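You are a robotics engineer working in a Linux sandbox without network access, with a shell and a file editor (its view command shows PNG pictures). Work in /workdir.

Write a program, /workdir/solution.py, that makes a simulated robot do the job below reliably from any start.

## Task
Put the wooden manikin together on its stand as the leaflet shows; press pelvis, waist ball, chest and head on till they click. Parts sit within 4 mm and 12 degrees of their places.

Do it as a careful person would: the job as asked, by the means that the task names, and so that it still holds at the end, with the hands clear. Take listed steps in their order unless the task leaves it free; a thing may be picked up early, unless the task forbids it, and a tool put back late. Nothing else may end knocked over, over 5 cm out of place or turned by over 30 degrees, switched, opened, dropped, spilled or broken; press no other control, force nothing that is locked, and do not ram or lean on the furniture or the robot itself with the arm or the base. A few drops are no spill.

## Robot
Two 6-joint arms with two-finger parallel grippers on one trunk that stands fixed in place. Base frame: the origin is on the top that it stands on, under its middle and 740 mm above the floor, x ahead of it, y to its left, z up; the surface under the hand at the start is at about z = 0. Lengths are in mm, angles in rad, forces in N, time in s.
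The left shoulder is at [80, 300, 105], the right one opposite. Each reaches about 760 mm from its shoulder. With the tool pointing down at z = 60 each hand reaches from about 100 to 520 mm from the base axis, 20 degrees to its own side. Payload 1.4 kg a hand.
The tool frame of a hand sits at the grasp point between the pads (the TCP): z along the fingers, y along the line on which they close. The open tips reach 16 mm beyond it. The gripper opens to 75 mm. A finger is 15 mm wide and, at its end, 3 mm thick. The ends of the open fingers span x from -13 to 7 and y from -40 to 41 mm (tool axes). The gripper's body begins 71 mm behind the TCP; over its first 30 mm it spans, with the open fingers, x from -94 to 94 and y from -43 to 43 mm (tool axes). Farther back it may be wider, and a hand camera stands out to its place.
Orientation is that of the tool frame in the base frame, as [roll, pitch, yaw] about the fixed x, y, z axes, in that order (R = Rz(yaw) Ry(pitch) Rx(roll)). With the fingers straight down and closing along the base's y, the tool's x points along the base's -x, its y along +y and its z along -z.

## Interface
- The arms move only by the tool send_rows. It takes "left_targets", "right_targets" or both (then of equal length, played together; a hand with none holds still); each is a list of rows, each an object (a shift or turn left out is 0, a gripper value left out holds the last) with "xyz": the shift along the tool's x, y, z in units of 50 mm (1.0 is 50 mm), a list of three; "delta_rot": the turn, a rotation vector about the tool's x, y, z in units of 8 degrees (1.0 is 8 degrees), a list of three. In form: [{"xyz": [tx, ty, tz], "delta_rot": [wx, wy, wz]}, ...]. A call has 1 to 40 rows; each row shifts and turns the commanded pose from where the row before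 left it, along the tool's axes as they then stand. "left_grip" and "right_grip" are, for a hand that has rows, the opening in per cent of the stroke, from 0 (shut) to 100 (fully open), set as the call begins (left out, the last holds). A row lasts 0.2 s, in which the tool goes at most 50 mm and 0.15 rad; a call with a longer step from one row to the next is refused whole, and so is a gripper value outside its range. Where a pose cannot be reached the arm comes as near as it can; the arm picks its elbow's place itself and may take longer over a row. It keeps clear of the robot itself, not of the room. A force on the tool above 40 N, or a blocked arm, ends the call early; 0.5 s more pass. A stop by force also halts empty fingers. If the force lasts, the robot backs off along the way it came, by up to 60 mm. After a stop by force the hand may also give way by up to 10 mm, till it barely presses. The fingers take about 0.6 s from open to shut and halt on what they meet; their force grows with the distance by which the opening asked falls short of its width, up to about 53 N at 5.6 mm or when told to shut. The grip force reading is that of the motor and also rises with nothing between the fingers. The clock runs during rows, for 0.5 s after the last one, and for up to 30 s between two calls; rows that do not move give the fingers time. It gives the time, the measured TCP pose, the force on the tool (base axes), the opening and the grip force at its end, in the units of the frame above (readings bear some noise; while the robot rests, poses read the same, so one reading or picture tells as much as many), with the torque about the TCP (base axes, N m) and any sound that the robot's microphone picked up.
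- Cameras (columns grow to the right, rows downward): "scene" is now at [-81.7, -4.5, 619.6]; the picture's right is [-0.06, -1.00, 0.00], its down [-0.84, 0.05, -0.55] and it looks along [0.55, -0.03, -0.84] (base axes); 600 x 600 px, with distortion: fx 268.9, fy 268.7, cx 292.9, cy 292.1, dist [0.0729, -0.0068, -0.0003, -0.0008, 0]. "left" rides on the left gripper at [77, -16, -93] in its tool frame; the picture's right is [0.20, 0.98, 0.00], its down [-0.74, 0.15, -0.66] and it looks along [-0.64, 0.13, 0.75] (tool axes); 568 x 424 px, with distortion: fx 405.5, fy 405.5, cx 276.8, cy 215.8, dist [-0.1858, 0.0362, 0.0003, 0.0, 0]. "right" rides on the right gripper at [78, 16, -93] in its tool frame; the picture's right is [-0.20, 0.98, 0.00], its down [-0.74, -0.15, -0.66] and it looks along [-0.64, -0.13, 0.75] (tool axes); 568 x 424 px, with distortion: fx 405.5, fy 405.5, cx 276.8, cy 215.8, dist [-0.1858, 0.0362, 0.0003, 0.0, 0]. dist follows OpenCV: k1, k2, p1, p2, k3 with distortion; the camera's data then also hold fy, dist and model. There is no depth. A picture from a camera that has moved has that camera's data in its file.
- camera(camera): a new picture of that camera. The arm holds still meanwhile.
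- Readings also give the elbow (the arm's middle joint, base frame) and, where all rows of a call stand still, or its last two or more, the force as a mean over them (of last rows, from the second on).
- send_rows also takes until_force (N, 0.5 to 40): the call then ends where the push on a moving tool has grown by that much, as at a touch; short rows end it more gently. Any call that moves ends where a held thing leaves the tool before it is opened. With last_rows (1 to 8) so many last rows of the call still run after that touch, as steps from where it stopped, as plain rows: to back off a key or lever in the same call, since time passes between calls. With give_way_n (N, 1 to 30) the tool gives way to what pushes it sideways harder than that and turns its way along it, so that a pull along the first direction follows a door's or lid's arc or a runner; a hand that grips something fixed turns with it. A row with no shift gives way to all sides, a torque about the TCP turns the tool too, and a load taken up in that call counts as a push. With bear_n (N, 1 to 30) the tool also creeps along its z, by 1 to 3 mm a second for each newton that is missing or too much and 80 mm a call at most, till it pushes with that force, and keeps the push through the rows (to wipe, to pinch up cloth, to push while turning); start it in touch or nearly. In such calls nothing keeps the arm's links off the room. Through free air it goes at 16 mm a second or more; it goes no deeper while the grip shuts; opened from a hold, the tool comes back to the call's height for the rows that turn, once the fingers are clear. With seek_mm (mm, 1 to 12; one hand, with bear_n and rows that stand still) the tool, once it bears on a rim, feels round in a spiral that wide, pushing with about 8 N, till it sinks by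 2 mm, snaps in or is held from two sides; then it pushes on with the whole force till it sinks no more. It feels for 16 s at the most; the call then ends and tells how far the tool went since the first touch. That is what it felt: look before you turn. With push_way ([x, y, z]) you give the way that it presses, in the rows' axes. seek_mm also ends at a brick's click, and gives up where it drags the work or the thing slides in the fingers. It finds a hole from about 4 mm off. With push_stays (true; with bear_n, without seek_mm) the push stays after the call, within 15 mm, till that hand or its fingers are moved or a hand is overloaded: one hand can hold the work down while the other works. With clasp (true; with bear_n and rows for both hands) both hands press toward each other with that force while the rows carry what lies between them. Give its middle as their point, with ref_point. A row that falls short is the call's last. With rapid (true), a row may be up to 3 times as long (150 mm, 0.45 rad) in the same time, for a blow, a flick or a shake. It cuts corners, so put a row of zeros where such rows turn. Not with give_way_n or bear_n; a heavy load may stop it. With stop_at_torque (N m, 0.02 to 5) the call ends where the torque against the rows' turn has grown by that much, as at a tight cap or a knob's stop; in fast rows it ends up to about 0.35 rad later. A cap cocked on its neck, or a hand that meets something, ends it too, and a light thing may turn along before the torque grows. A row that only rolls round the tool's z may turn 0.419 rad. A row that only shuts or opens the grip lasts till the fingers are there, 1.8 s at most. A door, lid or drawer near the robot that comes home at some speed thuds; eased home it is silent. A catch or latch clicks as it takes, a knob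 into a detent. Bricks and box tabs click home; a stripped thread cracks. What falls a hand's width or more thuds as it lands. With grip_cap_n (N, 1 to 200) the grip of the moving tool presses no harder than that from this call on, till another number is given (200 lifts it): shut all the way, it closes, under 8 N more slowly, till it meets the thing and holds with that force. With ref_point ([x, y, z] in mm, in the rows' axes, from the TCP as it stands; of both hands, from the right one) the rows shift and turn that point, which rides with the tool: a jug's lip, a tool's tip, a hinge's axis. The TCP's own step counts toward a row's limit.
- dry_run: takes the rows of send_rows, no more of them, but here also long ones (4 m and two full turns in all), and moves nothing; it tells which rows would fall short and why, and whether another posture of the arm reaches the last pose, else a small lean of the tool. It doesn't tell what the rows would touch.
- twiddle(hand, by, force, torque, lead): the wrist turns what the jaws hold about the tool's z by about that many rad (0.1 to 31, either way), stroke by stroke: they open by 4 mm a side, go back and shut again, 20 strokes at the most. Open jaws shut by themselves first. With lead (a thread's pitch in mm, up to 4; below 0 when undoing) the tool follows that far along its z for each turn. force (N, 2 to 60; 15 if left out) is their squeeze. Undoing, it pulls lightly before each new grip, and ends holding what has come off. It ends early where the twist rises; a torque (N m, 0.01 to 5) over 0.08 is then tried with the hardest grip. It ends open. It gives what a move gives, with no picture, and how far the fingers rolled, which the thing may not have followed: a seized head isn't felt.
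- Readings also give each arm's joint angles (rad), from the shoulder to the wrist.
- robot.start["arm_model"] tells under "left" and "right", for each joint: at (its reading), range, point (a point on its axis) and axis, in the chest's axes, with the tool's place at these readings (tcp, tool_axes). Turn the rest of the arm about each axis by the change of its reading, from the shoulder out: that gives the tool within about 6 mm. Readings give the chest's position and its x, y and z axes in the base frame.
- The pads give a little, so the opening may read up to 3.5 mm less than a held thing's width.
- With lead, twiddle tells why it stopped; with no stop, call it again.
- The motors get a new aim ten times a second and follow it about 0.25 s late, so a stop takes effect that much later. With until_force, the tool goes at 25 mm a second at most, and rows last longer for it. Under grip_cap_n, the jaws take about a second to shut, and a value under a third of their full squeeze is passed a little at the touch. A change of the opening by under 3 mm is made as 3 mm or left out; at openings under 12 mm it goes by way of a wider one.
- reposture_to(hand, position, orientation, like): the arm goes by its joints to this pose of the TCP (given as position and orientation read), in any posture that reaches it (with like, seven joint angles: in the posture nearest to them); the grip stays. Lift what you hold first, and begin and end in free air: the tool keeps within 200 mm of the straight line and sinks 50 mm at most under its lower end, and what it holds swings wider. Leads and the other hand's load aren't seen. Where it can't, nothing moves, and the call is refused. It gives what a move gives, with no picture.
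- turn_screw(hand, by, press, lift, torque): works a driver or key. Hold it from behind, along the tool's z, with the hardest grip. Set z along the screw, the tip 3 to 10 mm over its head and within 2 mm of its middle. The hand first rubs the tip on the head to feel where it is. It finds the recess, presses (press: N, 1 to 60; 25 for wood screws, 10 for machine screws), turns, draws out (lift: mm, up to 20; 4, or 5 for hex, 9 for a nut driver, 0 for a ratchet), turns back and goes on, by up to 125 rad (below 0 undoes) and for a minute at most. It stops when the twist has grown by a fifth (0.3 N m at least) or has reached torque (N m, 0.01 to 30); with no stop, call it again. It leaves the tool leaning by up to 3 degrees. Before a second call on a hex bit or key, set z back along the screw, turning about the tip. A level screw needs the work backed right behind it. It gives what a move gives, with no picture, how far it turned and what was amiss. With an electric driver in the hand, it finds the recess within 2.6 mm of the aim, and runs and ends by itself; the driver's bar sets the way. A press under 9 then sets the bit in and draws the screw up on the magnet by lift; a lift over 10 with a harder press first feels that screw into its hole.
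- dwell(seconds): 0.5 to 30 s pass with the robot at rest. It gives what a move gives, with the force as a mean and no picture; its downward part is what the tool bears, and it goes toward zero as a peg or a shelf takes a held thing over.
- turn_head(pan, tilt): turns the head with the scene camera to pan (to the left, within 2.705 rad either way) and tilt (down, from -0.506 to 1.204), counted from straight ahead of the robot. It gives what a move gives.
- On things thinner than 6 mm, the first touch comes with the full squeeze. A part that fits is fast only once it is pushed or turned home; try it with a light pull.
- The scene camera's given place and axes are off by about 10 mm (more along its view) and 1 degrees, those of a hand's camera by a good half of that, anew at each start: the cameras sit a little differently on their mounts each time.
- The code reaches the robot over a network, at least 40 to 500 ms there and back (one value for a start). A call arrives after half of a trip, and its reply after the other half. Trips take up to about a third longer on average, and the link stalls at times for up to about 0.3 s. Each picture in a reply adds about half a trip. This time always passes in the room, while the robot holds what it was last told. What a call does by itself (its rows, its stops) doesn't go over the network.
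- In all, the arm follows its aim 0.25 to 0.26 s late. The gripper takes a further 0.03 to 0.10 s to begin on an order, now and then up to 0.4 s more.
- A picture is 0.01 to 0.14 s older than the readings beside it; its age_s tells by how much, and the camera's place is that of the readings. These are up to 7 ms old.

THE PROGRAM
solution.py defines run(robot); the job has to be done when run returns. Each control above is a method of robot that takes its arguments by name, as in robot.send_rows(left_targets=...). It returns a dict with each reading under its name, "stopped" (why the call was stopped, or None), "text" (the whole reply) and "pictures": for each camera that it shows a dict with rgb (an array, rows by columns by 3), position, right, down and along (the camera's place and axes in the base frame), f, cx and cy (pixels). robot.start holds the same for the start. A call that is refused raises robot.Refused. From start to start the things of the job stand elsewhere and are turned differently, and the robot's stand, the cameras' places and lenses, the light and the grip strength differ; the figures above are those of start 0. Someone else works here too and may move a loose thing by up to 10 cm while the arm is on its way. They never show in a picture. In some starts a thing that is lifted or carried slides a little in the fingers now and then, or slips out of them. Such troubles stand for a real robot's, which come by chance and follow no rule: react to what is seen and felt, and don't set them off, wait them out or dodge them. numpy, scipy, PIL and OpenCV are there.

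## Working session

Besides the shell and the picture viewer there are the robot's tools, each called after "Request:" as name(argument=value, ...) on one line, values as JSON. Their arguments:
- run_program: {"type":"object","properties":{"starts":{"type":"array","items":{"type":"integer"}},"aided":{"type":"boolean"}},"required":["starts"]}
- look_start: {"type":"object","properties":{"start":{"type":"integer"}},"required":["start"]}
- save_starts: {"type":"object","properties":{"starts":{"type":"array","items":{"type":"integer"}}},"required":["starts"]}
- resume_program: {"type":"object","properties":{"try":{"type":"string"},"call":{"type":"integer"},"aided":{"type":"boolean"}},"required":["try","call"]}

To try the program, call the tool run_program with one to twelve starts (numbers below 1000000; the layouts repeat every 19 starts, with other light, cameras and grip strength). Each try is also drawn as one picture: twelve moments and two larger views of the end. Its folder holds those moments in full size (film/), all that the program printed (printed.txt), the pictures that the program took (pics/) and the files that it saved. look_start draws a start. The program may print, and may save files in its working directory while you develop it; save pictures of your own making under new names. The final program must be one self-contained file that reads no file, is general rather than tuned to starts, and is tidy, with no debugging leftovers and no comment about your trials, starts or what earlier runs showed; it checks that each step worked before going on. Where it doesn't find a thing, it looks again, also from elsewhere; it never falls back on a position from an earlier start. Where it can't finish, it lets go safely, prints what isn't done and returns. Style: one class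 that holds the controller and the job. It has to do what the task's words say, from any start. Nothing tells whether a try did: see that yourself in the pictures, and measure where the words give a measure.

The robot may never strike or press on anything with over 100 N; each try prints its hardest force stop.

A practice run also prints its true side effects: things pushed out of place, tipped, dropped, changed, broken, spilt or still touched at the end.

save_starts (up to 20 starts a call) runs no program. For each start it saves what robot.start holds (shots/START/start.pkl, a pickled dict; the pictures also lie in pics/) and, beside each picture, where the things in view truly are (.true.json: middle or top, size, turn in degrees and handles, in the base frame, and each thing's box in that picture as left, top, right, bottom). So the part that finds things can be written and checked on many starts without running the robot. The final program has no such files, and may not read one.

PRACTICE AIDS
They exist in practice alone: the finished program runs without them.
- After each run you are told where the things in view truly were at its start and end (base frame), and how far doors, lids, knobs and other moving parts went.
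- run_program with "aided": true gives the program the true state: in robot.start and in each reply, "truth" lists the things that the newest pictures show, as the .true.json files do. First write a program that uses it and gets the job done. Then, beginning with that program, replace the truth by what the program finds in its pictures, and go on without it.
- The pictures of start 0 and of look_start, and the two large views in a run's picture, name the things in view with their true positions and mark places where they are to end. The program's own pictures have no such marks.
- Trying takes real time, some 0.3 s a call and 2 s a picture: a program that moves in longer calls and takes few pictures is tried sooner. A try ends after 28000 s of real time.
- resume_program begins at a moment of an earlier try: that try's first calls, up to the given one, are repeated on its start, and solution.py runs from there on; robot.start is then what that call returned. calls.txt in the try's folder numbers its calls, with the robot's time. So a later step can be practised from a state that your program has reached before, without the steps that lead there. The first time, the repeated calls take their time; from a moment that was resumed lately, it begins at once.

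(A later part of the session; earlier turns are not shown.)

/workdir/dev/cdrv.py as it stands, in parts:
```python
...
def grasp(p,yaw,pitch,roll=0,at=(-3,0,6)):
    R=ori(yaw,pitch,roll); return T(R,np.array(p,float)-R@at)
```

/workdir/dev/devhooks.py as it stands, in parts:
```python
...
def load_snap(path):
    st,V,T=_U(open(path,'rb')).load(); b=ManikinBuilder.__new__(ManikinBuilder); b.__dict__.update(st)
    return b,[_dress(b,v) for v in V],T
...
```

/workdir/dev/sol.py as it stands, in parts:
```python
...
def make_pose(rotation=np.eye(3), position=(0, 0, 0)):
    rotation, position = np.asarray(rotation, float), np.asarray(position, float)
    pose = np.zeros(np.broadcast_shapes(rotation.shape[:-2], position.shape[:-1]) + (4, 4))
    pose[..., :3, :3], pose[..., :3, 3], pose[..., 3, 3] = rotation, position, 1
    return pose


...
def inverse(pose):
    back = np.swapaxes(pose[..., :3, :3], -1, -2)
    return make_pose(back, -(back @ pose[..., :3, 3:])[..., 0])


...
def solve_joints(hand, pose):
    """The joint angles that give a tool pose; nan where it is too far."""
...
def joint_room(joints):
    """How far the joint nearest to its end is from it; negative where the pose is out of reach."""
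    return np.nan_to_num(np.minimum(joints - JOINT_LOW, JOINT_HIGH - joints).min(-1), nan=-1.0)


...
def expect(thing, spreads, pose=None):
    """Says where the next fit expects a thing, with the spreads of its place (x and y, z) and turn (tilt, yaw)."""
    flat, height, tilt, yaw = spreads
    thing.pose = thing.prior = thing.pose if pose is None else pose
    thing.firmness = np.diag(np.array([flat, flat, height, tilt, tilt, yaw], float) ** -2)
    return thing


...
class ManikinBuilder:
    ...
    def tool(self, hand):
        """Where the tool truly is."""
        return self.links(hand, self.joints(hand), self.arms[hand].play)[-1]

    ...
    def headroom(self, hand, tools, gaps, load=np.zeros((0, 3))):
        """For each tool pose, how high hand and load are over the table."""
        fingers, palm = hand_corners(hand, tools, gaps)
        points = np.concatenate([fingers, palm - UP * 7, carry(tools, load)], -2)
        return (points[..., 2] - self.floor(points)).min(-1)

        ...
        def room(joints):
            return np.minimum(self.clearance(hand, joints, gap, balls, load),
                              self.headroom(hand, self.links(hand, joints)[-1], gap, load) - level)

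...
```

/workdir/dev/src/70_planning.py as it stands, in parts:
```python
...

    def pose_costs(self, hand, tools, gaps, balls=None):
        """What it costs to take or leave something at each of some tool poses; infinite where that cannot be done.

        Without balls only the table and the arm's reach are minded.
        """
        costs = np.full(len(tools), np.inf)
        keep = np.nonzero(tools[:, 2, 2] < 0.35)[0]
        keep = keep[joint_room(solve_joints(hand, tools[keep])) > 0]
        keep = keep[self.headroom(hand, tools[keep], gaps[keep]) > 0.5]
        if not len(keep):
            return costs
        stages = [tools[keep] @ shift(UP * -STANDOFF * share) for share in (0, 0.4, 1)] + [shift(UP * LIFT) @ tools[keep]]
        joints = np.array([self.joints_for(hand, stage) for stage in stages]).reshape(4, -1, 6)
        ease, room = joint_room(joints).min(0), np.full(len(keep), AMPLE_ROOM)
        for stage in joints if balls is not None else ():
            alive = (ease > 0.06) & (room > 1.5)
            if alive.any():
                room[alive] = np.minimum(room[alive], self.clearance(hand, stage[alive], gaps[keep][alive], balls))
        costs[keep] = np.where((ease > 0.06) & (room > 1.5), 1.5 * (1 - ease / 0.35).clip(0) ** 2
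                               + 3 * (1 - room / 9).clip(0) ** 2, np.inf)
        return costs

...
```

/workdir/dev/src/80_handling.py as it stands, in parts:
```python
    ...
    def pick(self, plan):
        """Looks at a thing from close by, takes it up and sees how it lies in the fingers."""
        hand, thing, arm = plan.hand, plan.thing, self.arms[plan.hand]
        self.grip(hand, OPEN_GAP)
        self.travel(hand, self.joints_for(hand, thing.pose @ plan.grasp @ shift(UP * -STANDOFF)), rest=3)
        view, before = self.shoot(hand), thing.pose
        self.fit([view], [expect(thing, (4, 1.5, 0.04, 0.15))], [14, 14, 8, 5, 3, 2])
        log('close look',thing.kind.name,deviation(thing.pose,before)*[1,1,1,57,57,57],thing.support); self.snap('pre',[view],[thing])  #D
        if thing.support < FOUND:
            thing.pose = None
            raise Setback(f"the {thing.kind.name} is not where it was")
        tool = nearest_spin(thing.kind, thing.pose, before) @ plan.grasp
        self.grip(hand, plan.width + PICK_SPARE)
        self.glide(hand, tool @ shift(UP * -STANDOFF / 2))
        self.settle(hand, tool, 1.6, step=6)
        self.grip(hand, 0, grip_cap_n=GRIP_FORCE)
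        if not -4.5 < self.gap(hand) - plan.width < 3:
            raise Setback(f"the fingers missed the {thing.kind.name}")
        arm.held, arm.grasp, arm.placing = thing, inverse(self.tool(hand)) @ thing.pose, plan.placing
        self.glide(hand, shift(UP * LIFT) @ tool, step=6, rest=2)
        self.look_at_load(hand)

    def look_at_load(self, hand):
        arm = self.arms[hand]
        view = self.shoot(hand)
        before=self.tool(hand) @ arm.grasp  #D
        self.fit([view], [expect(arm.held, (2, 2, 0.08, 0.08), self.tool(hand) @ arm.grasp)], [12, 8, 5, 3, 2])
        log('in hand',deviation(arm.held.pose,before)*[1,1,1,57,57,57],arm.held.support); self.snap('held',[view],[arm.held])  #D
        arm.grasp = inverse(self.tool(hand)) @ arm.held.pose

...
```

```bash
cd /workdir/dev; cat src/60_seeing.py; cat devhooks.py; cat exp/main.py; cat build.py; cat off.py; cat pics.py
```

```text
    # ------------------------------------------------------------ seeing

    def shoot(self, hand):
        """A new view from a hand's camera."""
        view = self.make_view(hand, self.robot.camera(camera=hand)["pictures"][hand])
        if self.arms[hand].mount is not None:
            view.pose = self.expected_camera(view)[0]
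            self.develop(view)
        self.log_view(view)  #D
        return view

    def make_view(self, hand, picture):
        rgb, filled = straighten(picture)
        axes = Rotation.from_matrix(np.array([picture[way] for way in ("right", "down", "along")]).T).as_matrix()
        given, other = make_pose(axes, picture["position"]), OTHER[hand]
        return Record(hand=hand, rgb=rgb, filled=filled, given=given, pose=given, play=self.arms[hand].play,
                      read_tool=self.read_pose(hand), gap=self.gap(hand),
                      other_hand=hand_screens(other, self.tool(other), self.gap(other), PALM))

    def develop(self, view):
        """Adds the maps that outlines are looked for in, and marks what the hand itself leaves open."""
        rgb = view.rgb.astype(np.float32) / self.arms[view.hand].white
        view.tones = np.dstack([cv2.GaussianBlur(rgb, (0, 0), 0.7) @ TONE_MIX.T, woodiness(rgb)])
        view.usable = cv2.erode(view.filled.astype(np.float32), np.ones((7, 7)))
        own_hand = hand_screens(view.hand, inverse(self.mount(view.hand)), view.gap)
        view.open = view.usable * (1 - covered_by(np.eye(4), [row[:2] for row in own_hand], 4))

    def mount(self, hand):
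        """Where the camera truly is in the tool's frame."""
        arm = self.arms[hand]
        return arm.mount @ make_pose(turn(arm.errors[3:6]), arm.errors[:3])

    def expected_camera(self, view):
        arm = self.arms[view.hand]
        joints = solve_joints(view.hand, view.given @ inverse(arm.mount))
        return true_camera(view.hand, joints, view.play, arm.errors, arm.mount)

    def screens(self, view):
        """All that may hide something in a view."""
        rows = hand_screens(view.hand, view.pose @ inverse(self.mount(view.hand)), view.gap) + view.other_hand
        return gather_screens(rows + [(piece, thing.pose, 0.7, thing) for thing in self.things
                                      if thing.pose is not None for piece in thing.kind.pieces])

    def camera_equations(self, views, spread, tracks, tolerance):
        """What the joint readings say about the views' poses. With tracks, the arms' errors are found anew."""
        size = 6 * len(views)
        if spread is None:
            return np.eye(size) * 1e9, np.zeros(size)
        expected = [self.expected_camera(view) for view in views]
        off = np.concatenate([deviation(view.pose, pose) for view, (pose, _) in zip(views, expected)])
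        if tracks is None:
            weight = np.tile(spread, len(views)) ** -2.0
            return np.diag(weight), -weight * off
        change = np.concatenate([np.kron([view.hand == hand for hand in HANDS], by_errors)
                                 for view, (_, by_errors) in zip(views, expected)])
        off += change @ np.concatenate([self.arms[hand].errors for hand in HANDS])
        gain = np.tile(ERROR_SPREAD, 2)[:, None] ** 2 * change.T
        weight = np.linalg.inv(np.diag(np.tile(spread, len(views)) ** 2) + change @ gain)
        for hand, errors in zip(HANDS, (gain @ weight @ off).reshape(2, -1)):
            self.arms[hand].errors = errors
        firmness, pull, miss = track_equations(np.array([view.pose for view in views]), tracks, tolerance)
        self.last_cal = miss, off @ weight @ off / size  #D
        return firmness + weight, -pull - weight @ off

    def fit(self, views, things, reaches, spread=None, tracks=None):
        """Moves things, and given a spread also the views, till their outlines lie on the pictures' edges.

        There is a round for each reach (in pixels). Afterwards a thing's support tells what share of its
        outline was found. Gives the covariance of the things' and the views' poses.
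        """
        first = 6 * len(things)
        size = first + 6 * len(views)
        screens, edges = [self.screens(view) for view in views if things], {}
        for number, reach in enumerate(reaches):
            terms = []
            for (i, view), (j, thing) in product(enumerate(views), enumerate(things)):
                if number == 0 or reach != reaches[number - 1] and (i, j) in edges:
                    edges[i, j] = visible_edges(view, thing, screens[i], max(EDGE_SPACING, reach))
                    if len(edges[i, j].points) < 4:
                        del edges[i, j]
                if (i, j) in edges:
                    terms.append((np.r_[6 * j:6 * j + 6, first + 6 * i:first + 6 * i + 6],
                                  measure_edges(view, thing, edges[i, j], reach), edges[i, j]))
            known, drawn = np.zeros((size, size)), np.zeros(size)
            known[first:, first:], drawn[first:] = self.camera_equations(views, spread, tracks, 0.6 * reach)
            for j, thing in enumerate(things):
                known[6 * j:6 * j + 6, 6 * j:6 * j + 6] = thing.firmness
                drawn[6 * j:6 * j + 6] = -thing.firmness @ deviation(thing.pose, thing.prior)
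            step = np.zeros(size)
            for _ in range(3):
                firmness, pull = known.copy(), drawn.copy()
                for place, change, edge in terms:
                    left = (edge.miss - change @ step[place]) / (0.7 * reach)
                    weight = edge.sure / (1 + left ** 2) ** 2 / max(0.8, 0.6 * reach) ** 2
                    firmness[np.ix_(place, place)] += change.T * weight @ change
                    pull[place] += change.T @ (weight * edge.miss)
                step = np.linalg.solve(firmness, pull)
            for moving, part in zip([*things, *views], step.reshape(-1, 6)):
                moving.pose = nudge(moving.pose, part)
        for j, thing in enumerate(things):
            mine = [edge for (_, k), edge in edges.items() if k == j]
            thing.seen = sum(len(edge.miss) for edge in mine)
            found = sum((edge.sure * np.exp(-0.5 * (edge.miss / 1.2) ** 2)).sum() for edge in mine)
            thing.support = found / (thing.seen + 10)
        self.last_edges = edges  #D
        return np.linalg.inv(firmness)

    # ------------------------------------------------------------ finding the kit

    def survey(self):
        """Views of the table and the leaflet from high above, with each hand in turn."""
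        views = []
        for hand in HANDS:
            for joints in SURVEY[hand]:
                with suppress(Setback):
                    self.travel(hand, joints, rest=3)
                    views.append(self.shoot(hand))
            self.travel(hand, PARK)
        return views

    def calibrate(self, views):
        """Finds the errors of both arms and cameras from the spots that the views share. Gives those spots."""
        for hand, arm in self.arms.items():
            mine = [view for view in views if view.hand == hand]
            mounts = np.array([inverse(view.read_tool) @ view.given for view in mine])
            arm.mount = make_pose(Rotation.from_matrix(mounts[:, :3, :3]).mean().as_matrix(), mounts[:, :3, 3].mean(0))
            arm.white = white_of(mine)
        tracks = feature_tracks(views)
        self.fit(views, [], [100] * 3 + [30] * 2 + [12] * 2 + [5] * 2 + [2.5] * 2 + [1.5] * 3, VIEW_SPREAD, tracks)
        for view in views:
            self.develop(view)
        log('calib',len(tracks.view),self.last_cal)  #D
        return tracks

    def find_kit(self, views, tracks):
        """Finds the posts with the hanging arms and the stand, and levels the calibration by them."""
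        xs, ys, masks = np.arange(150, 600, 4.0), np.arange(-520, 440, 4.0), [view.open for view in views]
        columns = wood_volume(views, masks, make_grid(xs, ys, np.arange(30, 135, 10.0))).mean(2)
        best = 0.0
        for yaw in np.arange(-0.3, 0.31, 0.02):
            offsets = np.outer([229, -229, 256, -256], about(2, yaw)[:2, 1]) / 4
            both = sum(np.sqrt(ndimage.shift(columns, -offset, order=1) + 0.01) for offset in offsets)
            if both.max() > best:
                i, j = np.unravel_index(both.argmax(), both.shape)
                best, between = both.max(), make_pose(about(2, yaw), (xs[i], ys[j], BOARD_TOP))
        posts = [make_thing(POST, between @ make_pose(about(2, half), (0, y, 0))) for y, half in ((229, 0), (-229, np.pi))]
        hanging = [make_thing(ARM, post.pose @ shift(UP * POST.height)) for post in posts]
        xs, ys = (np.arange(-160, 160, 4.0) + place for place in carry(between, (-90, 0, 0))[:2])
        dark = mean_in_views(views, map(darkness, views), masks, make_grid(xs, ys, [BOARD_TOP + STAND.height]))[..., 0]
        disc = np.hypot(*np.mgrid[-18:19, -18:19]) * 4
        i, j = np.unravel_index(ndimage.correlate(dark, (disc < 58) - 1.0 * ((disc > 62) & (disc < 72))).argmax(), dark.shape)
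        stand = make_thing(STAND, make_pose(between[:3, :3], (xs[i], ys[j], BOARD_TOP)))
        self.things = [stand, *posts, *hanging]
        for thing in self.things:
            expect(thing, (10, 10, 0.03, 0.05))
        self.fit(views, self.things, [12, 12, 8, 8, 5, 3, 2])
        log('kit',[(t.kind.name,t.pose[:3,3],round(t.support,2)) for t in self.things])  #D
        for thing in (stand, *posts):
            upright = make_pose(about(2, heading_of(thing.pose)), np.r_[thing.pose[:2, 3], BOARD_TOP])
            thing.prior, thing.firmness = upright, np.diag(np.array([20, 20, 0.1, 0.001, 0.001, 0.1]) ** -2.0)
        for thing in hanging:
            expect(thing, (20, 20, 0.1, 0.1))
        self.fit(views, self.things, [4, 3, 3, 2, 1.5, 1.5], VIEW_SPREAD, tracks)
        log('kit',self.last_cal,[(t.kind.name,t.pose[:3,3],round(t.support,2)) for t in self.things])  #D
        for hand in HANDS: log(self.arms[hand].errors*np.r_[1,1,1,[57.3]*9,1,1,1,57.3,57.3])  #D
        self.stand, self.seats = stand, make_seats(stand)
        self.board = (posts[0].pose[:2, 3] + posts[1].pose[:2, 3]) / 2 + (35, -5)

    def furnish(self):
        """Covers the mast, the leaflet and whatever may stand to the sides of the kit with balls."""
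        y, z = np.mgrid[-LEAFLET_HALF:LEAFLET_HALF + 1:20, 0:LEAFLET_TOP:16].reshape(2, -1)
        balls = [as_balls(np.c_[LEAFLET_FOOT + LEAFLET_LEAN * z + 12, y, z], 18)]
        ys = np.concatenate([carry(thing.pose, thing.kind.rough_skin)[:, 1] for thing in self.things
                             if thing.pose is not None]) - self.board[1]
        for side, (beyond, radius) in product((1, -1), ((22, 22), (52, 22), (70, 40), (125, 40), (180, 40))):
            edge, x = max(BOARD_HALF[1] + 50, (side * ys).max() + 3), np.arange(-280, 120, 0.8 * radius)
            balls.append(as_balls(np.c_[x, 0 * x + side * (edge + beyond), 0 * x + radius], radius))
        self.furniture = np.r_[MAST, np.concatenate(balls) + (*self.board, 0, 0)]

    def find_loose(self, views, kinds, low, high):
        """Finds things of the given kinds that rest between two corners on the table.

        Gives them, and the places of the wood that could not be made out.
        """
        grid = make_grid(*(np.arange(a, b, VOXEL) for a, b in zip((*low, 1), (*high, 90))))
        behind_leaflet = (np.abs(grid[..., 1] - self.board[1]) < LEAFLET_HALF) & \
            (grid[..., 0] - self.board[0] > LEAFLET_FOOT + LEAFLET_LEAN * grid[..., 2] - 12)
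        alive = (grid[..., 2] > self.floor(grid) + 2) & ~behind_leaflet
        volume, masks = np.zeros(alive.shape, np.float32), [view.open for view in views]
        kinds, found, unclear, explained = list(kinds), [], [], [thing for thing in self.things if thing.pose is not None]
        untried = np.ones(alive.shape[:2])
        for _ in range(len(kinds) + 10):
            if explained or not volume.any():
                placed = [(piece, thing.pose) for thing in explained for piece in thing.kind.pieces if piece.stuff != "black"]
                masks = [mask * (1 - covered_by(view.pose, placed, 3)) for view, mask in zip(views, masks)]
                volume[alive] = wood_volume(views, masks, grid[alive])
                alive, explained = volume > 0.1, []
            mass = ndimage.gaussian_filter(np.maximum(volume - 0.4, 0).sum(2), 2) * untried
            if not kinds or mass.max() < 0.3:
                break
            spot = grid[np.unravel_index(mass.argmax(), mass.shape)][0]
            best = self.best_fit(nearest_views(views, spot + UP * 20, 7), self.guess_poses(volume, grid[0, 0, 0], spot, kinds))
            log('  blob',spot[:2],float(mass.max()),best.kind.name,float(best.support),best.seen)  #D
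            if best.support > FOUND:
                kinds.remove(best.kind)
                self.things.append(best)
                found.append(best)
                explained.append(best)
            else:
                untried *= np.linalg.norm(grid[:, :, 0] - spot, axis=-1) > 20
                unclear.append(spot)
        return found, unclear

    def best_fit(self, views, guesses):
        """Of some things that are guessed to rest at about the same place, the one that fits best."""
        def evidence(thing):
            points = carry(thing.pose, thing.kind.rough_skin)
            sunk, afloat = -(points[:, 2] - self.floor(points, -4)).min(), (points[:, 2] - self.floor(points)).min()
            thing.support -= 0.05 * max(sunk - 2, afloat - 4, 0)
            return (thing.support - 0.35) * np.sqrt(thing.seen)

        for thing in guesses:
            self.fit(views, [expect(thing, (5, 2, 0.1, 0.3))], [8, 5, 3])
        guesses = sorted(guesses, key=evidence)[-4:]
        for thing in guesses:
            self.fit(views, [expect(thing, (5, 3, 0.2, 0.3))], [5, 3, 2, 1.5])
        return max(guesses, key=evidence)

    def guess_poses(self, volume, origin, spot, kinds):
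        """Things in the resting poses near a spot that best fill a volume of wood."""
        places = spot + np.c_[np.mgrid[-7:8, -7:8].reshape(2, -1).T * VOXEL, np.zeros(225)]
        places[:, 2] = self.floor(places, 0)
        guesses = []
        for kind in {kind.name: kind for kind in kinds}.values():
            core = kind.core[::len(kind.core) // 120 + 1]
            for rest in kind.rests:
                upright = rest[2, 2] > 0.99
                count = 1 if upright and kind.symmetry == 0 else 24
                scored = []
                for yaw in np.arange(count // 2 if upright and kind.symmetry == 2 else count) * 2 * np.pi / count:
                    rotation = about(2, yaw) @ rest
                    offset = -np.r_[(core @ rotation.T)[:, :2].mean(0), (kind.points @ rotation[2]).min()]
                    cells = (places[:, None] + core @ rotation.T + offset - origin) / VOXEL
                    filling = ndimage.map_coordinates(volume, cells.transpose(2, 0, 1), order=0).mean(1)
                    scored.append((filling.max(), yaw, make_pose(rotation, places[filling.argmax()] + offset)))
                scored.sort(key=lambda row: -row[0])
                turned = [row for row in scored if np.cos(row[1] - scored[0][1]) < 0.3]
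                guesses += [((filling - 0.3) * len(kind.core) ** 0.3, make_thing(kind, pose))
                            for filling, _, pose in scored[:1] + turned[:1]]
        return [thing for _, thing in sorted(guesses, key=lambda row: -row[0])[:12]]
import pickle as _pk, time as _time, os as _os, sys as _sys, glob as _glob, traceback as _tb
np.set_printoptions(precision=2,suppress=True,linewidth=220)
_LOG={'f':None,'t0':_time.time(),'calls':0,'quiet':False,'n':0,'live':False}
KIND={k.name:k for k in (FOOT,SHIN,THIGH,PELVIS,WAIST,CHEST,HEAD,ARM,STAND,POST)}
def log(*a):
    if _LOG['quiet']: return
    a=[round(float(x),2) if isinstance(x,(float,np.floating)) else x for x in a]
    if _LOG['f'] is None: print(*a)
    else: print(f"[{_LOG['calls']} {_time.time()-_LOG['t0']:.0f}s]",*a,file=_LOG['f'],flush=True)
def _log_move(self,hand,n,options):
    r=self.reading; d=deviation(self.read_pose(hand),self.arms[hand].aim)
    extra=[l for l in r['text'].split('\n') if l.strip() and not l.startswith(('left_','right_','t:','chest','head pan','left joints','right joints','truth'))]
    log('  mv',hand[0],n,{k:round(v,1) if isinstance(v,float) else v for k,v in options.items()} or '','at',self.tool(hand)[:3,3].round(1),'lag',d[:3].round(1),'F',r[hand+'_force'],'gap',r[hand+'_finger_gap'],r[hand+'_grip_force'],r['stopped'] or '',extra or '')
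ManikinBuilder.log_move=_log_move
def crop(view,point,half,size=240,up=None,im=None):
    uv,z=project(view.pose,np.array([point,np.array(point)+UP*10],float))
    s=half*FOCAL/z[0]/(size/2); d=unit(uv[0]-uv[1])
    A=np.array([[d[1],d[0]],[-d[0],d[1]]])*s
    M=np.c_[A,uv[0]-A@[size/2,size/2]]
    return cv2.warpAffine(view.rgb if im is None else im,M,(size,size),flags=cv2.INTER_CUBIC|cv2.WARP_INVERSE_MAP),M
def overlay(b,view,things,point,half,size=240,match=True):
    im,M=crop(view,point,half,size); Mi=cv2.invertAffineTransform(M); sc=b.screens(view)
    for t in things:
        if t.pose is None: continue
        e=visible_edges(view,t,sc,4)
        if not len(e.points): continue
        uv=project(view.pose,carry(t.pose,e.points))[0]
        for p in uv@Mi[:,:2].T+Mi[:,2]:
            x,y=np.round(p).astype(int)
            if 0<=x<size-1 and 0<=y<size-1: im[y:y+1+(size>300),x:x+1+(size>300)]=(0,255,255)
    return im
class _P(_pk.Pickler):
    def persistent_id(s,o): return o.name if isinstance(o,Record) and hasattr(o,'grasps') and hasattr(o,'spins') else None
class _U(_pk.Unpickler):
    def persistent_load(s,n): return KIND[n]
def _bare(v):
    d={a:x for a,x in vars(v).items() if a not in('tones','usable','open','rgb','filled','other_hand')}
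    d['png']=cv2.imencode('.png',v.rgb)[1]; d['filled']=np.packbits(v.filled); d['other_hand']=[(None,p,m,o) for _,p,m,o in v.other_hand]; return Record(**d)
def _dress(b,v):
    v.rgb=cv2.imdecode(v.png,1); v.filled=np.unpackbits(v.filled).reshape(HEIGHT,WIDTH)>0
    v.other_hand=[(a[0],)+r[1:] for a,r in zip(hand_screens('left',np.eye(4),0,PALM),v.other_hand)]
    if b.arms[v.hand].mount is not None: b.develop(v)
    return v
def _state(b): return {k:v for k,v in vars(b).items() if k not in('robot','last_edges','reading')}|{'reading':{k:v for k,v in b.reading.items() if k not in('pictures','truth')}}
def _snap(self,tag,views,things,point=None,half=None):
    if not _LOG['live']: return
    point=middle_of(things[0]) if point is None else point
    ims=[overlay(self,v,things,point,half or max(45,things[0].kind.radius*1.2),400) for v in views]
    cv2.imwrite(f"s_{_LOG['calls']:04d}_{tag}.jpg",np.hstack(ims)[...,::-1],[cv2.IMWRITE_JPEG_QUALITY,90])
    with open(f"v_{_LOG['calls']:04d}_{tag}.pkl",'wb') as f: _P(f).dump((_state(self),[_bare(v) for v in views],things))
ManikinBuilder.snap=_snap
ManikinBuilder.log_view=lambda s,v:None
def _keep_survey(self,views,tag='survey'):
    if _LOG['live']:
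        with open(f'v_{tag}.pkl','wb') as f: _P(f).dump((_state(self),[_bare(v) for v in views],[]))
ManikinBuilder.keep_survey=_keep_survey
def _checkpoint(self):
    if _LOG['live']:
        log('CHECKPOINT',_LOG['calls'],self.reading['t'])
        with open(f"ck_{_LOG['calls']:04d}.pkl",'wb') as f: _P(f).dump((_state(self),[],[]))
ManikinBuilder.checkpoint=_checkpoint
def load_snap(path):
    st,V,T=_U(open(path,'rb')).load(); b=ManikinBuilder.__new__(ManikinBuilder); b.__dict__.update(st)
    return b,[_dress(b,v) for v in V],T
class Counting:
    def __init__(s,robot): s._r=robot; s.start=robot.start; s.Refused=robot.Refused; s.truth=robot.start.get('truth')
    def __getattr__(s,n):
        f=getattr(s._r,n)
        def g(*a,**k):
            r=f(*a,**k); _LOG['calls']+=1
            if 'truth' in r and r.get('pictures'): s.truth=r['truth']
            return r
        return g
def begin(robot):
    _LOG['f']=open('log.txt','w'); _LOG['t0']=_time.time(); _LOG['live']=True; cv2.setNumThreads(1)
    b=ManikinBuilder(Counting(robot))
    if robot.start['t']>1:
        path=open('/workdir/dev/resume.txt').read().strip(); c=load_snap(path)[0]
        _LOG['calls']=int(_os.path.basename(path).split('_')[1][:4])
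        log('resumed',path,c.reading['t'],robot.start['t'],[(c.reading[h+'_position'],robot.start[h+'_position']) for h in HANDS])
        del c.reading; fresh=b.arms; b.__dict__.update(c.__dict__); upgrade(b,fresh)
    return b
def upgrade(b,fresh):
    for h in HANDS: b.arms[h].__dict__.update(vars(fresh[h])|vars(b.arms[h]))
    for t in b.things: t.__dict__.update(vars(make_thing(t.kind))|vars(t))
    if b.stand:
        old=b.seats; b.seats=make_seats(b.stand)
        for s,o in zip(b.seats,old): s.part=o.part
        if len(b.furniture)<500: b.furnish()
def run(robot):
    b=begin(robot)
    try: b.build()
    except Exception: log(_tb.format_exc()); print(_tb.format_exc()[-400:])
"""python3 build.py [exp]  -> /workdir/solution.py (dev build with logging) and dev/sol.py ; python3 build.py final"""
import sys,glob,re
src=''.join(open(f).read() for f in sorted(glob.glob('/workdir/dev/src/*.py')))
arg=sys.argv[1] if len(sys.argv)>1 else ''
if arg=='final':
    out=''.join(l for l in src.splitlines(True) if not l.rstrip().endswith('#D'))
    open('/workdir/solution.py','w').write(out)
else:
    src+='\n\n'+open('/workdir/dev/devhooks.py').read()
    open('/workdir/dev/sol.py','w').write(src)
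    if arg: open('/workdir/solution.py','w').write(src+'\n\n'+(open(f'/workdir/dev/exp/{arg}.py').read()))
"""offline helpers"""
import sys,pickle,json,glob,time
sys.path.insert(0,'/workdir/dev')
import sol
from sol import *
class Still:
    def __init__(s,n): s.start=pickle.load(open(f'/workdir/shots/{n%19}/start.pkl','rb'))
def raw_survey(n):
    return pickle.load(open(glob.glob(f'/workdir/runs/*_start{n}/survey.pkl')[0],'rb'))['views']
def truth(n):
    out={}
    for f in sorted(glob.glob(f'/workdir/shots/{n%19}/pics/*.true.json')):
        for t in json.load(open(f))['things']:
            if 'manikin' in t['name']: out[(t['name'],tuple(t['centre']))]=t
    return list(out.values())
def sheet(ims,cols,name='a',sc=1):
    ims=[cv2.resize(i,None,fx=sc,fy=sc,interpolation=cv2.INTER_AREA if sc<1 else cv2.INTER_CUBIC) if sc!=1 else i for i in ims]
    H=max(i.shape[0] for i in ims);W=max(i.shape[1] for i in ims)
    M=np.zeros(((len(ims)+cols-1)//cols*H,cols*W,3),np.uint8)
    for k,i in enumerate(ims): M[k//cols*H:k//cols*H+i.shape[0],k%cols*W:k%cols*W+i.shape[1]]=i if i.ndim==3 else i[...,None]
    cv2.imwrite(f'/workdir/tmp/{name}.png',M[...,::-1])
def load_views(n):
    b=ManikinBuilder(Still(n)); V=[]
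    for r in raw_survey(n):
        p=dict(rgb=r.rgb,f=r.focal[0],fy=r.focal[1],cx=r.centre[0],cy=r.centre[1],dist=r.dist,position=r.given[:3,3],right=r.given[:3,0],down=r.given[:3,1],along=r.given[:3,2])
        b.reading=dict(b.reading); b.reading[r.hand+'_position']=r.read_tool[:3,3]; b.reading[r.hand+'_orientation']=Rotation.from_matrix(r.read_tool[:3,:3]).as_euler('xyz'); b.arms[r.hand].play=r.play
        b.reading[r.hand+'_finger_gap']=r.gap
        V.append(b.make_view(r.hand,p)); V[-1].other_hand=[]
    return b,V
def old_views(run):
    """the 90 picture runs"""
    L=[p for p in pickle.load(open(f'/workdir/runs/{run}/log.pkl','rb')) if p['cam']!='scene']
    b=ManikinBuilder(Still(int(run.split('start')[1]))); V=[]
    for i,p in enumerate(L):
        h=p['cam']; b.reading=p['r']
        k=[0,1,3,4,5,6]
        b.arms[h].play=p['dirn'][h] if 'dirn' in p else np.tanh((np.array(p['r'][h+'_joint angles'])-L[i-1]['r'][h+'_joint angles'])[k]/0.01)
        V.append(b.make_view(h,p)); V[-1].tag=p['tag']; V[-1].other_hand=[]
    return b,V
def save_state(b,V,name,**k):
    W=[Record(**{a:x for a,x in vars(v).items() if a not in('tones','usable','open')}) for v in V]
    T=[(t.kind.name,t.pose) for t in b.things]
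    pickle.dump(dict(arms=b.arms,V=W,T=T,board=getattr(b,'board',None),**k),open(f'/workdir/tmp/{name}.pkl','wb'))
def load_state(name,n=0):
    d=pickle.load(open(f'/workdir/tmp/{name}.pkl','rb')); b=ManikinBuilder(Still(n)); b.arms=d['arms']; b.board=d['board']
    b.things=[make_thing(KIND[k],p) for k,p in d['T']]
    if b.things: b.stand=b.things[0]
    for v in d['V']: b.develop(v)
    return b,d['V'],d
def show_fit(b,V,T,size=200,cols=8,pick=slice(0,2)):
    ims=[]
    for t in T:
        c=middle_of(t); ims+=[overlay(b,v,b.things,c,t.kind.radius*1.1,size) for v in nearest_views(V,c,9)[pick]]
    sheet(ims,cols)
def compare(b,n):
    T=truth(n); A=[t['centre'] for t in T if t['name']=='manikin arm']; sx,sy=np.mean(A,0)[:2]-[90,5]
    T=[t for t in T if t['name'][8:] in KIND and t['name'][8:] not in('arm','stand')]
    F=[t for t in b.things if t.kind.name not in('arm','stand','post')]
    G=make_pose(position=np.r_[b.things[0].pose[:2,3]-[sx,sy],0]); pairs=[]
    for t in T:
        c=[f for f in F if f.kind.name==t['name'][8:] and np.linalg.norm(middle_of(f)-carry(G,t['centre']))<20]
        if c: pairs.append((t,c[0]))
        else: print('   MISSED',t['name'],t['centre'],t['tilt'])
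    for f in F:
        if not any(f is p[1] for p in pairs): print('   EXTRA',f.kind.name,middle_of(f),f.support)
    S=np.array([t['centre'] for t,_ in pairs]);D=np.array([middle_of(f) for _,f in pairs]); a=S[:,:2]-S[:,:2].mean(0);d=D[:,:2]-D[:,:2].mean(0)
    yaw=np.arctan2((a[:,0]*d[:,1]-a[:,1]*d[:,0]).sum(),(a*d).sum()); E=np.c_[d-a@about(2,yaw)[:2,:2].T,D[:,2]-S[:,2]]
    tilt=np.array([np.degrees(np.arccos(f.pose[2,2]))-t['tilt'] for t,f in pairs])
    print(n,len(pairs),'of',len(T),'max err',np.abs(E).max(0),'tilt',tilt.round(0),'support',np.array([f.support for _,f in pairs]))

def plot(series,size=(260,300),title=''):
    """series: list of (x,y,colour)"""
    im=np.full(size+(3,),255,np.uint8); X=np.concatenate([np.ravel(s[0]) for s in series]); Y=np.concatenate([np.ravel(s[1]) for s in series])
    lo=np.array([X.min(),Y.min()]); hi=np.array([X.max(),Y.max()]); sp=hi-lo+1e-9
    f=lambda x,y:(int(15+(x-lo[0])/sp[0]*(size[1]-30)),int(size[0]-20-(y-lo[1])/sp[1]*(size[0]-40)))
    cv2.line(im,f(lo[0],0),f(hi[0],0),(190,)*3); cv2.line(im,f(0,lo[1]),f(0,hi[1]),(190,)*3)
    for x,y,c in series:
        for a,b in zip(np.ravel(x),np.ravel(y)): cv2.circle(im,f(a,b),2,{'r':(255,0,0),'g':(0,160,0),'b':(0,0,255),'k':(0,0,0)}[c],-1)
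    cv2.putText(im,f'{title} y {lo[1]:.1f}..{hi[1]:.1f}',(2,12),0,.42,(0,0,0)); cv2.putText(im,f'x {lo[0]:.1f}..{hi[0]:.1f}',(2,size[0]-4),0,.42,(0,0,0)); im[:,-1]=0; im[-1]=0
    return im
"""python3 pics.py run first last [cols] -> tmp/a.png of the snaps"""
import sys,glob,cv2,numpy as np,os
run=glob.glob(f'/workdir/runs/{sys.argv[1]}*')[0]; a,b=int(sys.argv[2]),int(sys.argv[3]); cols=int(sys.argv[4]) if len(sys.argv)>4 else 4
T=[]
for f in sorted(glob.glob(run+'/s_*.jpg')):
    n=os.path.basename(f)
    if a<=int(n[2:6])<=b:
        im=cv2.imread(f)
        for k in range(im.shape[1]//400):
            t=im[:,k*400:k*400+400].copy(); cv2.putText(t,n[2:-4],(3,14),0,.5,(0,0,255),1); T.append(t)
T=T[:cols*3]
T+=[T[0]*0]*(-len(T)%cols)
cv2.imwrite('/workdir/tmp/a.png',np.vstack([np.hstack(T[i:i+cols]) for i in range(0,len(T),cols)]))
```

View /workdir/start0/pics/000_scene.png

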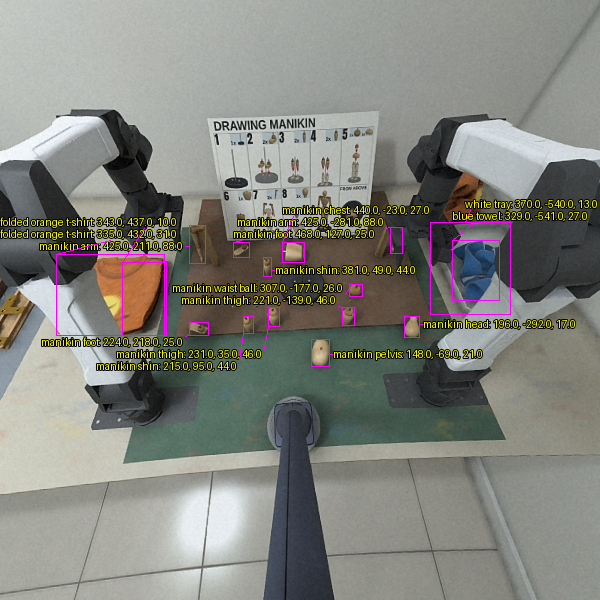

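View /workdir/runs/013_start0/s_0065_held.jpg

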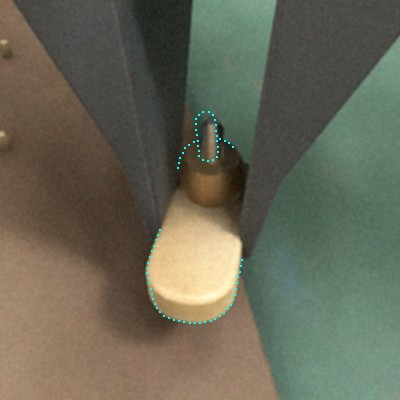

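```bash
cd /workdir/dev; export OMP_NUM_THREADS=1 OPENBLAS_NUM_THREADS=1; cat > t14.py <<'E'
from off import *
b,V,T=load_snap('/workdir/runs/013_start0/v_0065_held.pkl')
h='left'; arm=b.arms[h]
print('grasp before',arm.grasp, 'after', inverse(b.tool(h))@arm.held.pose)
g=inverse(b.tool(h))@arm.held.pose
for G in (arm.grasp,g):
    pose=make_pose(np.eye(3),(300,150,9)); tool=pose@inverse(G)
    print(tool, b.headroom(h,tool[None],np.array([35.])))
print(b.arms['left'].errors, b.arms['right'].errors)
E
python3 t14.py
```

```text
grasp before [[-1.    0.   -0.   -8.07]
 [ 0.    1.   -0.    1.1 ]
 [ 0.   -0.   -1.   16.43]
 [ 0.    0.    0.    1.  ]] after [[-1.    0.   -0.06 -6.49]
 [-0.    1.    0.09 -1.25]
 [ 0.06  0.09 -0.99 15.73]
 [ 0.    0.    0.    1.  ]]
[[ -1.     0.     0.   291.86]
 [  0.     1.    -0.   148.94]
 [ -0.    -0.    -1.    25.4 ]
 [  0.     0.     0.     1.  ]] [0.37]
[[ -1.    -0.     0.06 292.58]
 [  0.     1.     0.09 149.81]
 [ -0.06   0.09  -0.99  24.37]
 [  0.     0.     0.     1.  ]] [-2.8]
[-0.19 -6.54 -6.21  0.    0.01 -0.    0.03  0.01  0.   -0.05  0.    0.03 -3.27 -0.02  1.51  0.   -0.02] [-3.81  0.96 13.22  0.01 -0.    0.01 -0.01  0.01 -0.    0.04  0.04  0.01  2.91 -0.07 -2.66  0.   -0.02]
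```

```bash
cd /workdir/dev; python3 - <<'E'
import re
p='src/70_planning.py'; s=open(p).read()
s=s.replace('''    def pose_costs(self, hand, tools, gaps, balls=None):
        """What it costs to take or leave something at each of some tool poses; infinite where that cannot be done.

        Without balls only the table and the arm's reach are minded.
        """
        costs = np.full(len(tools), np.inf)
        keep = np.nonzero(tools[:, 2, 2] < 0.35)[0]
        keep = keep[joint_room(solve_joints(hand, tools[keep])) > 0]
        keep = keep[self.headroom(hand, tools[keep], gaps[keep]) > 0.5]
        if not len(keep):
            return costs
''','''    def pose_costs(self, hand, tools, gaps, balls=None):
        """What it costs to take or leave something at each of some tool poses; infinite where that cannot be done.

        Without balls only the table and the arm's reach are minded. A hand that already holds a part
        makes do with less room.
        """
        slack = 4.0 * (self.arms[hand].held is not None)
        costs = np.full(len(tools), np.inf)
        keep = np.nonzero(tools[:, 2, 2] < 0.35 + slack / 20)[0]
        keep = keep[joint_room(solve_joints(hand, tools[keep])) > 0]
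        keep = keep[self.headroom(hand, tools[keep], gaps[keep]) > 1.8 - 1.5 * slack]
        if not len(keep):
            return costs
''')
s=s.replace('''alive = (ease > 0.06) & (room > 1.5)''','''alive = (ease > 0.06 - slack / 100) & (room > 1.5 - slack)''')
s=s.replace('''np.where((ease > 0.06) & (room > 1.5), 1.5''','''np.where((ease > 0.06 - slack / 100) & (room > 1.5 - slack), 1.5''')
open(p,'w').write(s)
p='src/80_handling.py'; s=open(p).read()
s=s.replace('''        arm.held, arm.grasp, arm.placing = thing, inverse(self.tool(hand)) @ thing.pose, plan.placing
''','''        arm.held, arm.placing = thing, plan.placing
        arm.grasp = inverse(self.tool(hand)) @ tool @ inverse(plan.grasp)
        arm.grasp[1, 3] = inverse(plan.grasp)[1, 3]
''')
s=s.replace("expect(arm.held, (2, 2, 0.08, 0.08), self.tool","expect(arm.held, (1.5, 1.5, 0.03, 0.03), self.tool")
open(p,'w').write(s)
E
python3 build.py main; cat resume.txt; tail -3 ../runs/012_start0/calls.txt; head -3 ../runs/013_start0/calls.txt;  tail -3 ../runs/013_start0/calls.txt
```

```text
/workdir/runs/012_start0/ck_0056.pkl
69 148.5 s send_rows
70 159.6 s send_rows
71 166.3 s send_rows
1 1.4 s send_rows
2 3.6 s send_rows
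3 4.8 s send_rows
63 132.3 s send_rows
64 134.5 s send_rows
65 134.6 s camera
```

Request:
resume_program(try="012_start0", call=56)

```text
start 0: the program ran to its end; ended at 253 s after 124 calls; force stops 0; side effects: mk foot0 is still touched; picture: runs/014_start0/film.png
truly, at the start (base frame, mm): manikin foot middle [224.0, 218.0, 25.0], turned 157.0 degrees; manikin shin middle [381.0, 49.0, 44.0], turned -43.0 degrees; manikin thigh middle [231.0, 35.0, 46.0], turned -99.0 degrees; manikin foot middle [468.0, 127.0, 25.0], turned -140.0 degrees; manikin shin middle [215.0, 95.0, 44.0], turned -165.0 degrees; manikin thigh middle [221.0, -139.0, 46.0], turned 63.0 degrees; manikin arm middle [425.0, 211.0, 88.0], turned 90.0 degrees; manikin arm middle [425.0, -281.0, 88.0], turned -90.0 degrees; manikin pelvis middle [148.0, -69.0, 21.0], turned -13.0 degrees; manikin waist ball middle [307.0, -177.0, 26.0], turned -152.0 degrees; manikin chest middle [440.0, -23.0, 27.0], turned 173.0 degrees; manikin head middle [196.0, -292.0, 17.0], turned -118.0 degrees; folded orange t-shirt middle [335.0, 432.0, 31.0], turned -89.0 degrees; folded orange t-shirt middle [343.0, 437.0, 10.0], turned -91.0 degrees; blue towel middle [329.0, -541.0, 27.0], its own corners [[376.0, -579.0, 7.0], [429.0, -474.0, 9.0], [271.0, -449.0, 7.0], [244.0, -633.0, 50.0]], 24% lying open; white tray middle [370.0, -540.0, 13.0], turned -90.0 degrees
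truly, at the end (base frame, mm): manikin foot middle [325.0, -24.0, 52.0], turned -89.0 degrees; manikin shin middle [381.0, 49.0, 44.0], turned -43.0 degrees; manikin thigh middle [231.0, 35.0, 46.0], turned -99.0 degrees; manikin foot middle [468.0, 127.0, 25.0], turned -140.0 degrees; manikin shin middle [215.0, 95.0, 44.0], turned -165.0 degrees; manikin thigh middle [221.0, -139.0, 46.0], turned 63.0 degrees; manikin arm middle [425.0, 211.0, 88.0], turned 90.0 degrees; manikin arm middle [425.0, -281.0, 88.0], turned -90.0 degrees; manikin pelvis middle [148.0, -69.0, 21.0], turned -13.0 degrees; manikin waist ball middle [307.0, -177.0, 26.0], turned -152.0 degrees; manikin chest middle [440.0, -23.0, 27.0], turned 173.0 degrees; manikin head middle [196.0, -292.0, 17.0], turned -118.0 degrees; manikin stand middle [335.0, -40.0, 94.0], turned -90.0 degrees; manikin kit board middle [460.0, -40.0, 72.0], turned -90.0 degrees; manikin leaflet middle [607.0, -40.0, 142.0], turned -90.0 degrees; folded orange t-shirt middle [335.0, 432.0, 31.0], turned -89.0 degrees
  File "solution.py", line 1567, in advance
    return self.fit_part(hand, seats[found[0]], found[1])
           ~~~~~~~~~~~~~^^^^^^^^^^^^^^^^^^^^^^^^^^^^^^^^^
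  File "solution.py", line 1534, in fit_part
    self.insert(hand, seat)
    ~~~~~~~~~~~^^^^^^^^^^^^
  File "solution.py", line 1491, in insert
    raise Setback(f"the {seat.name} does not go on")
RuntimeError: the left foot does not go on
```

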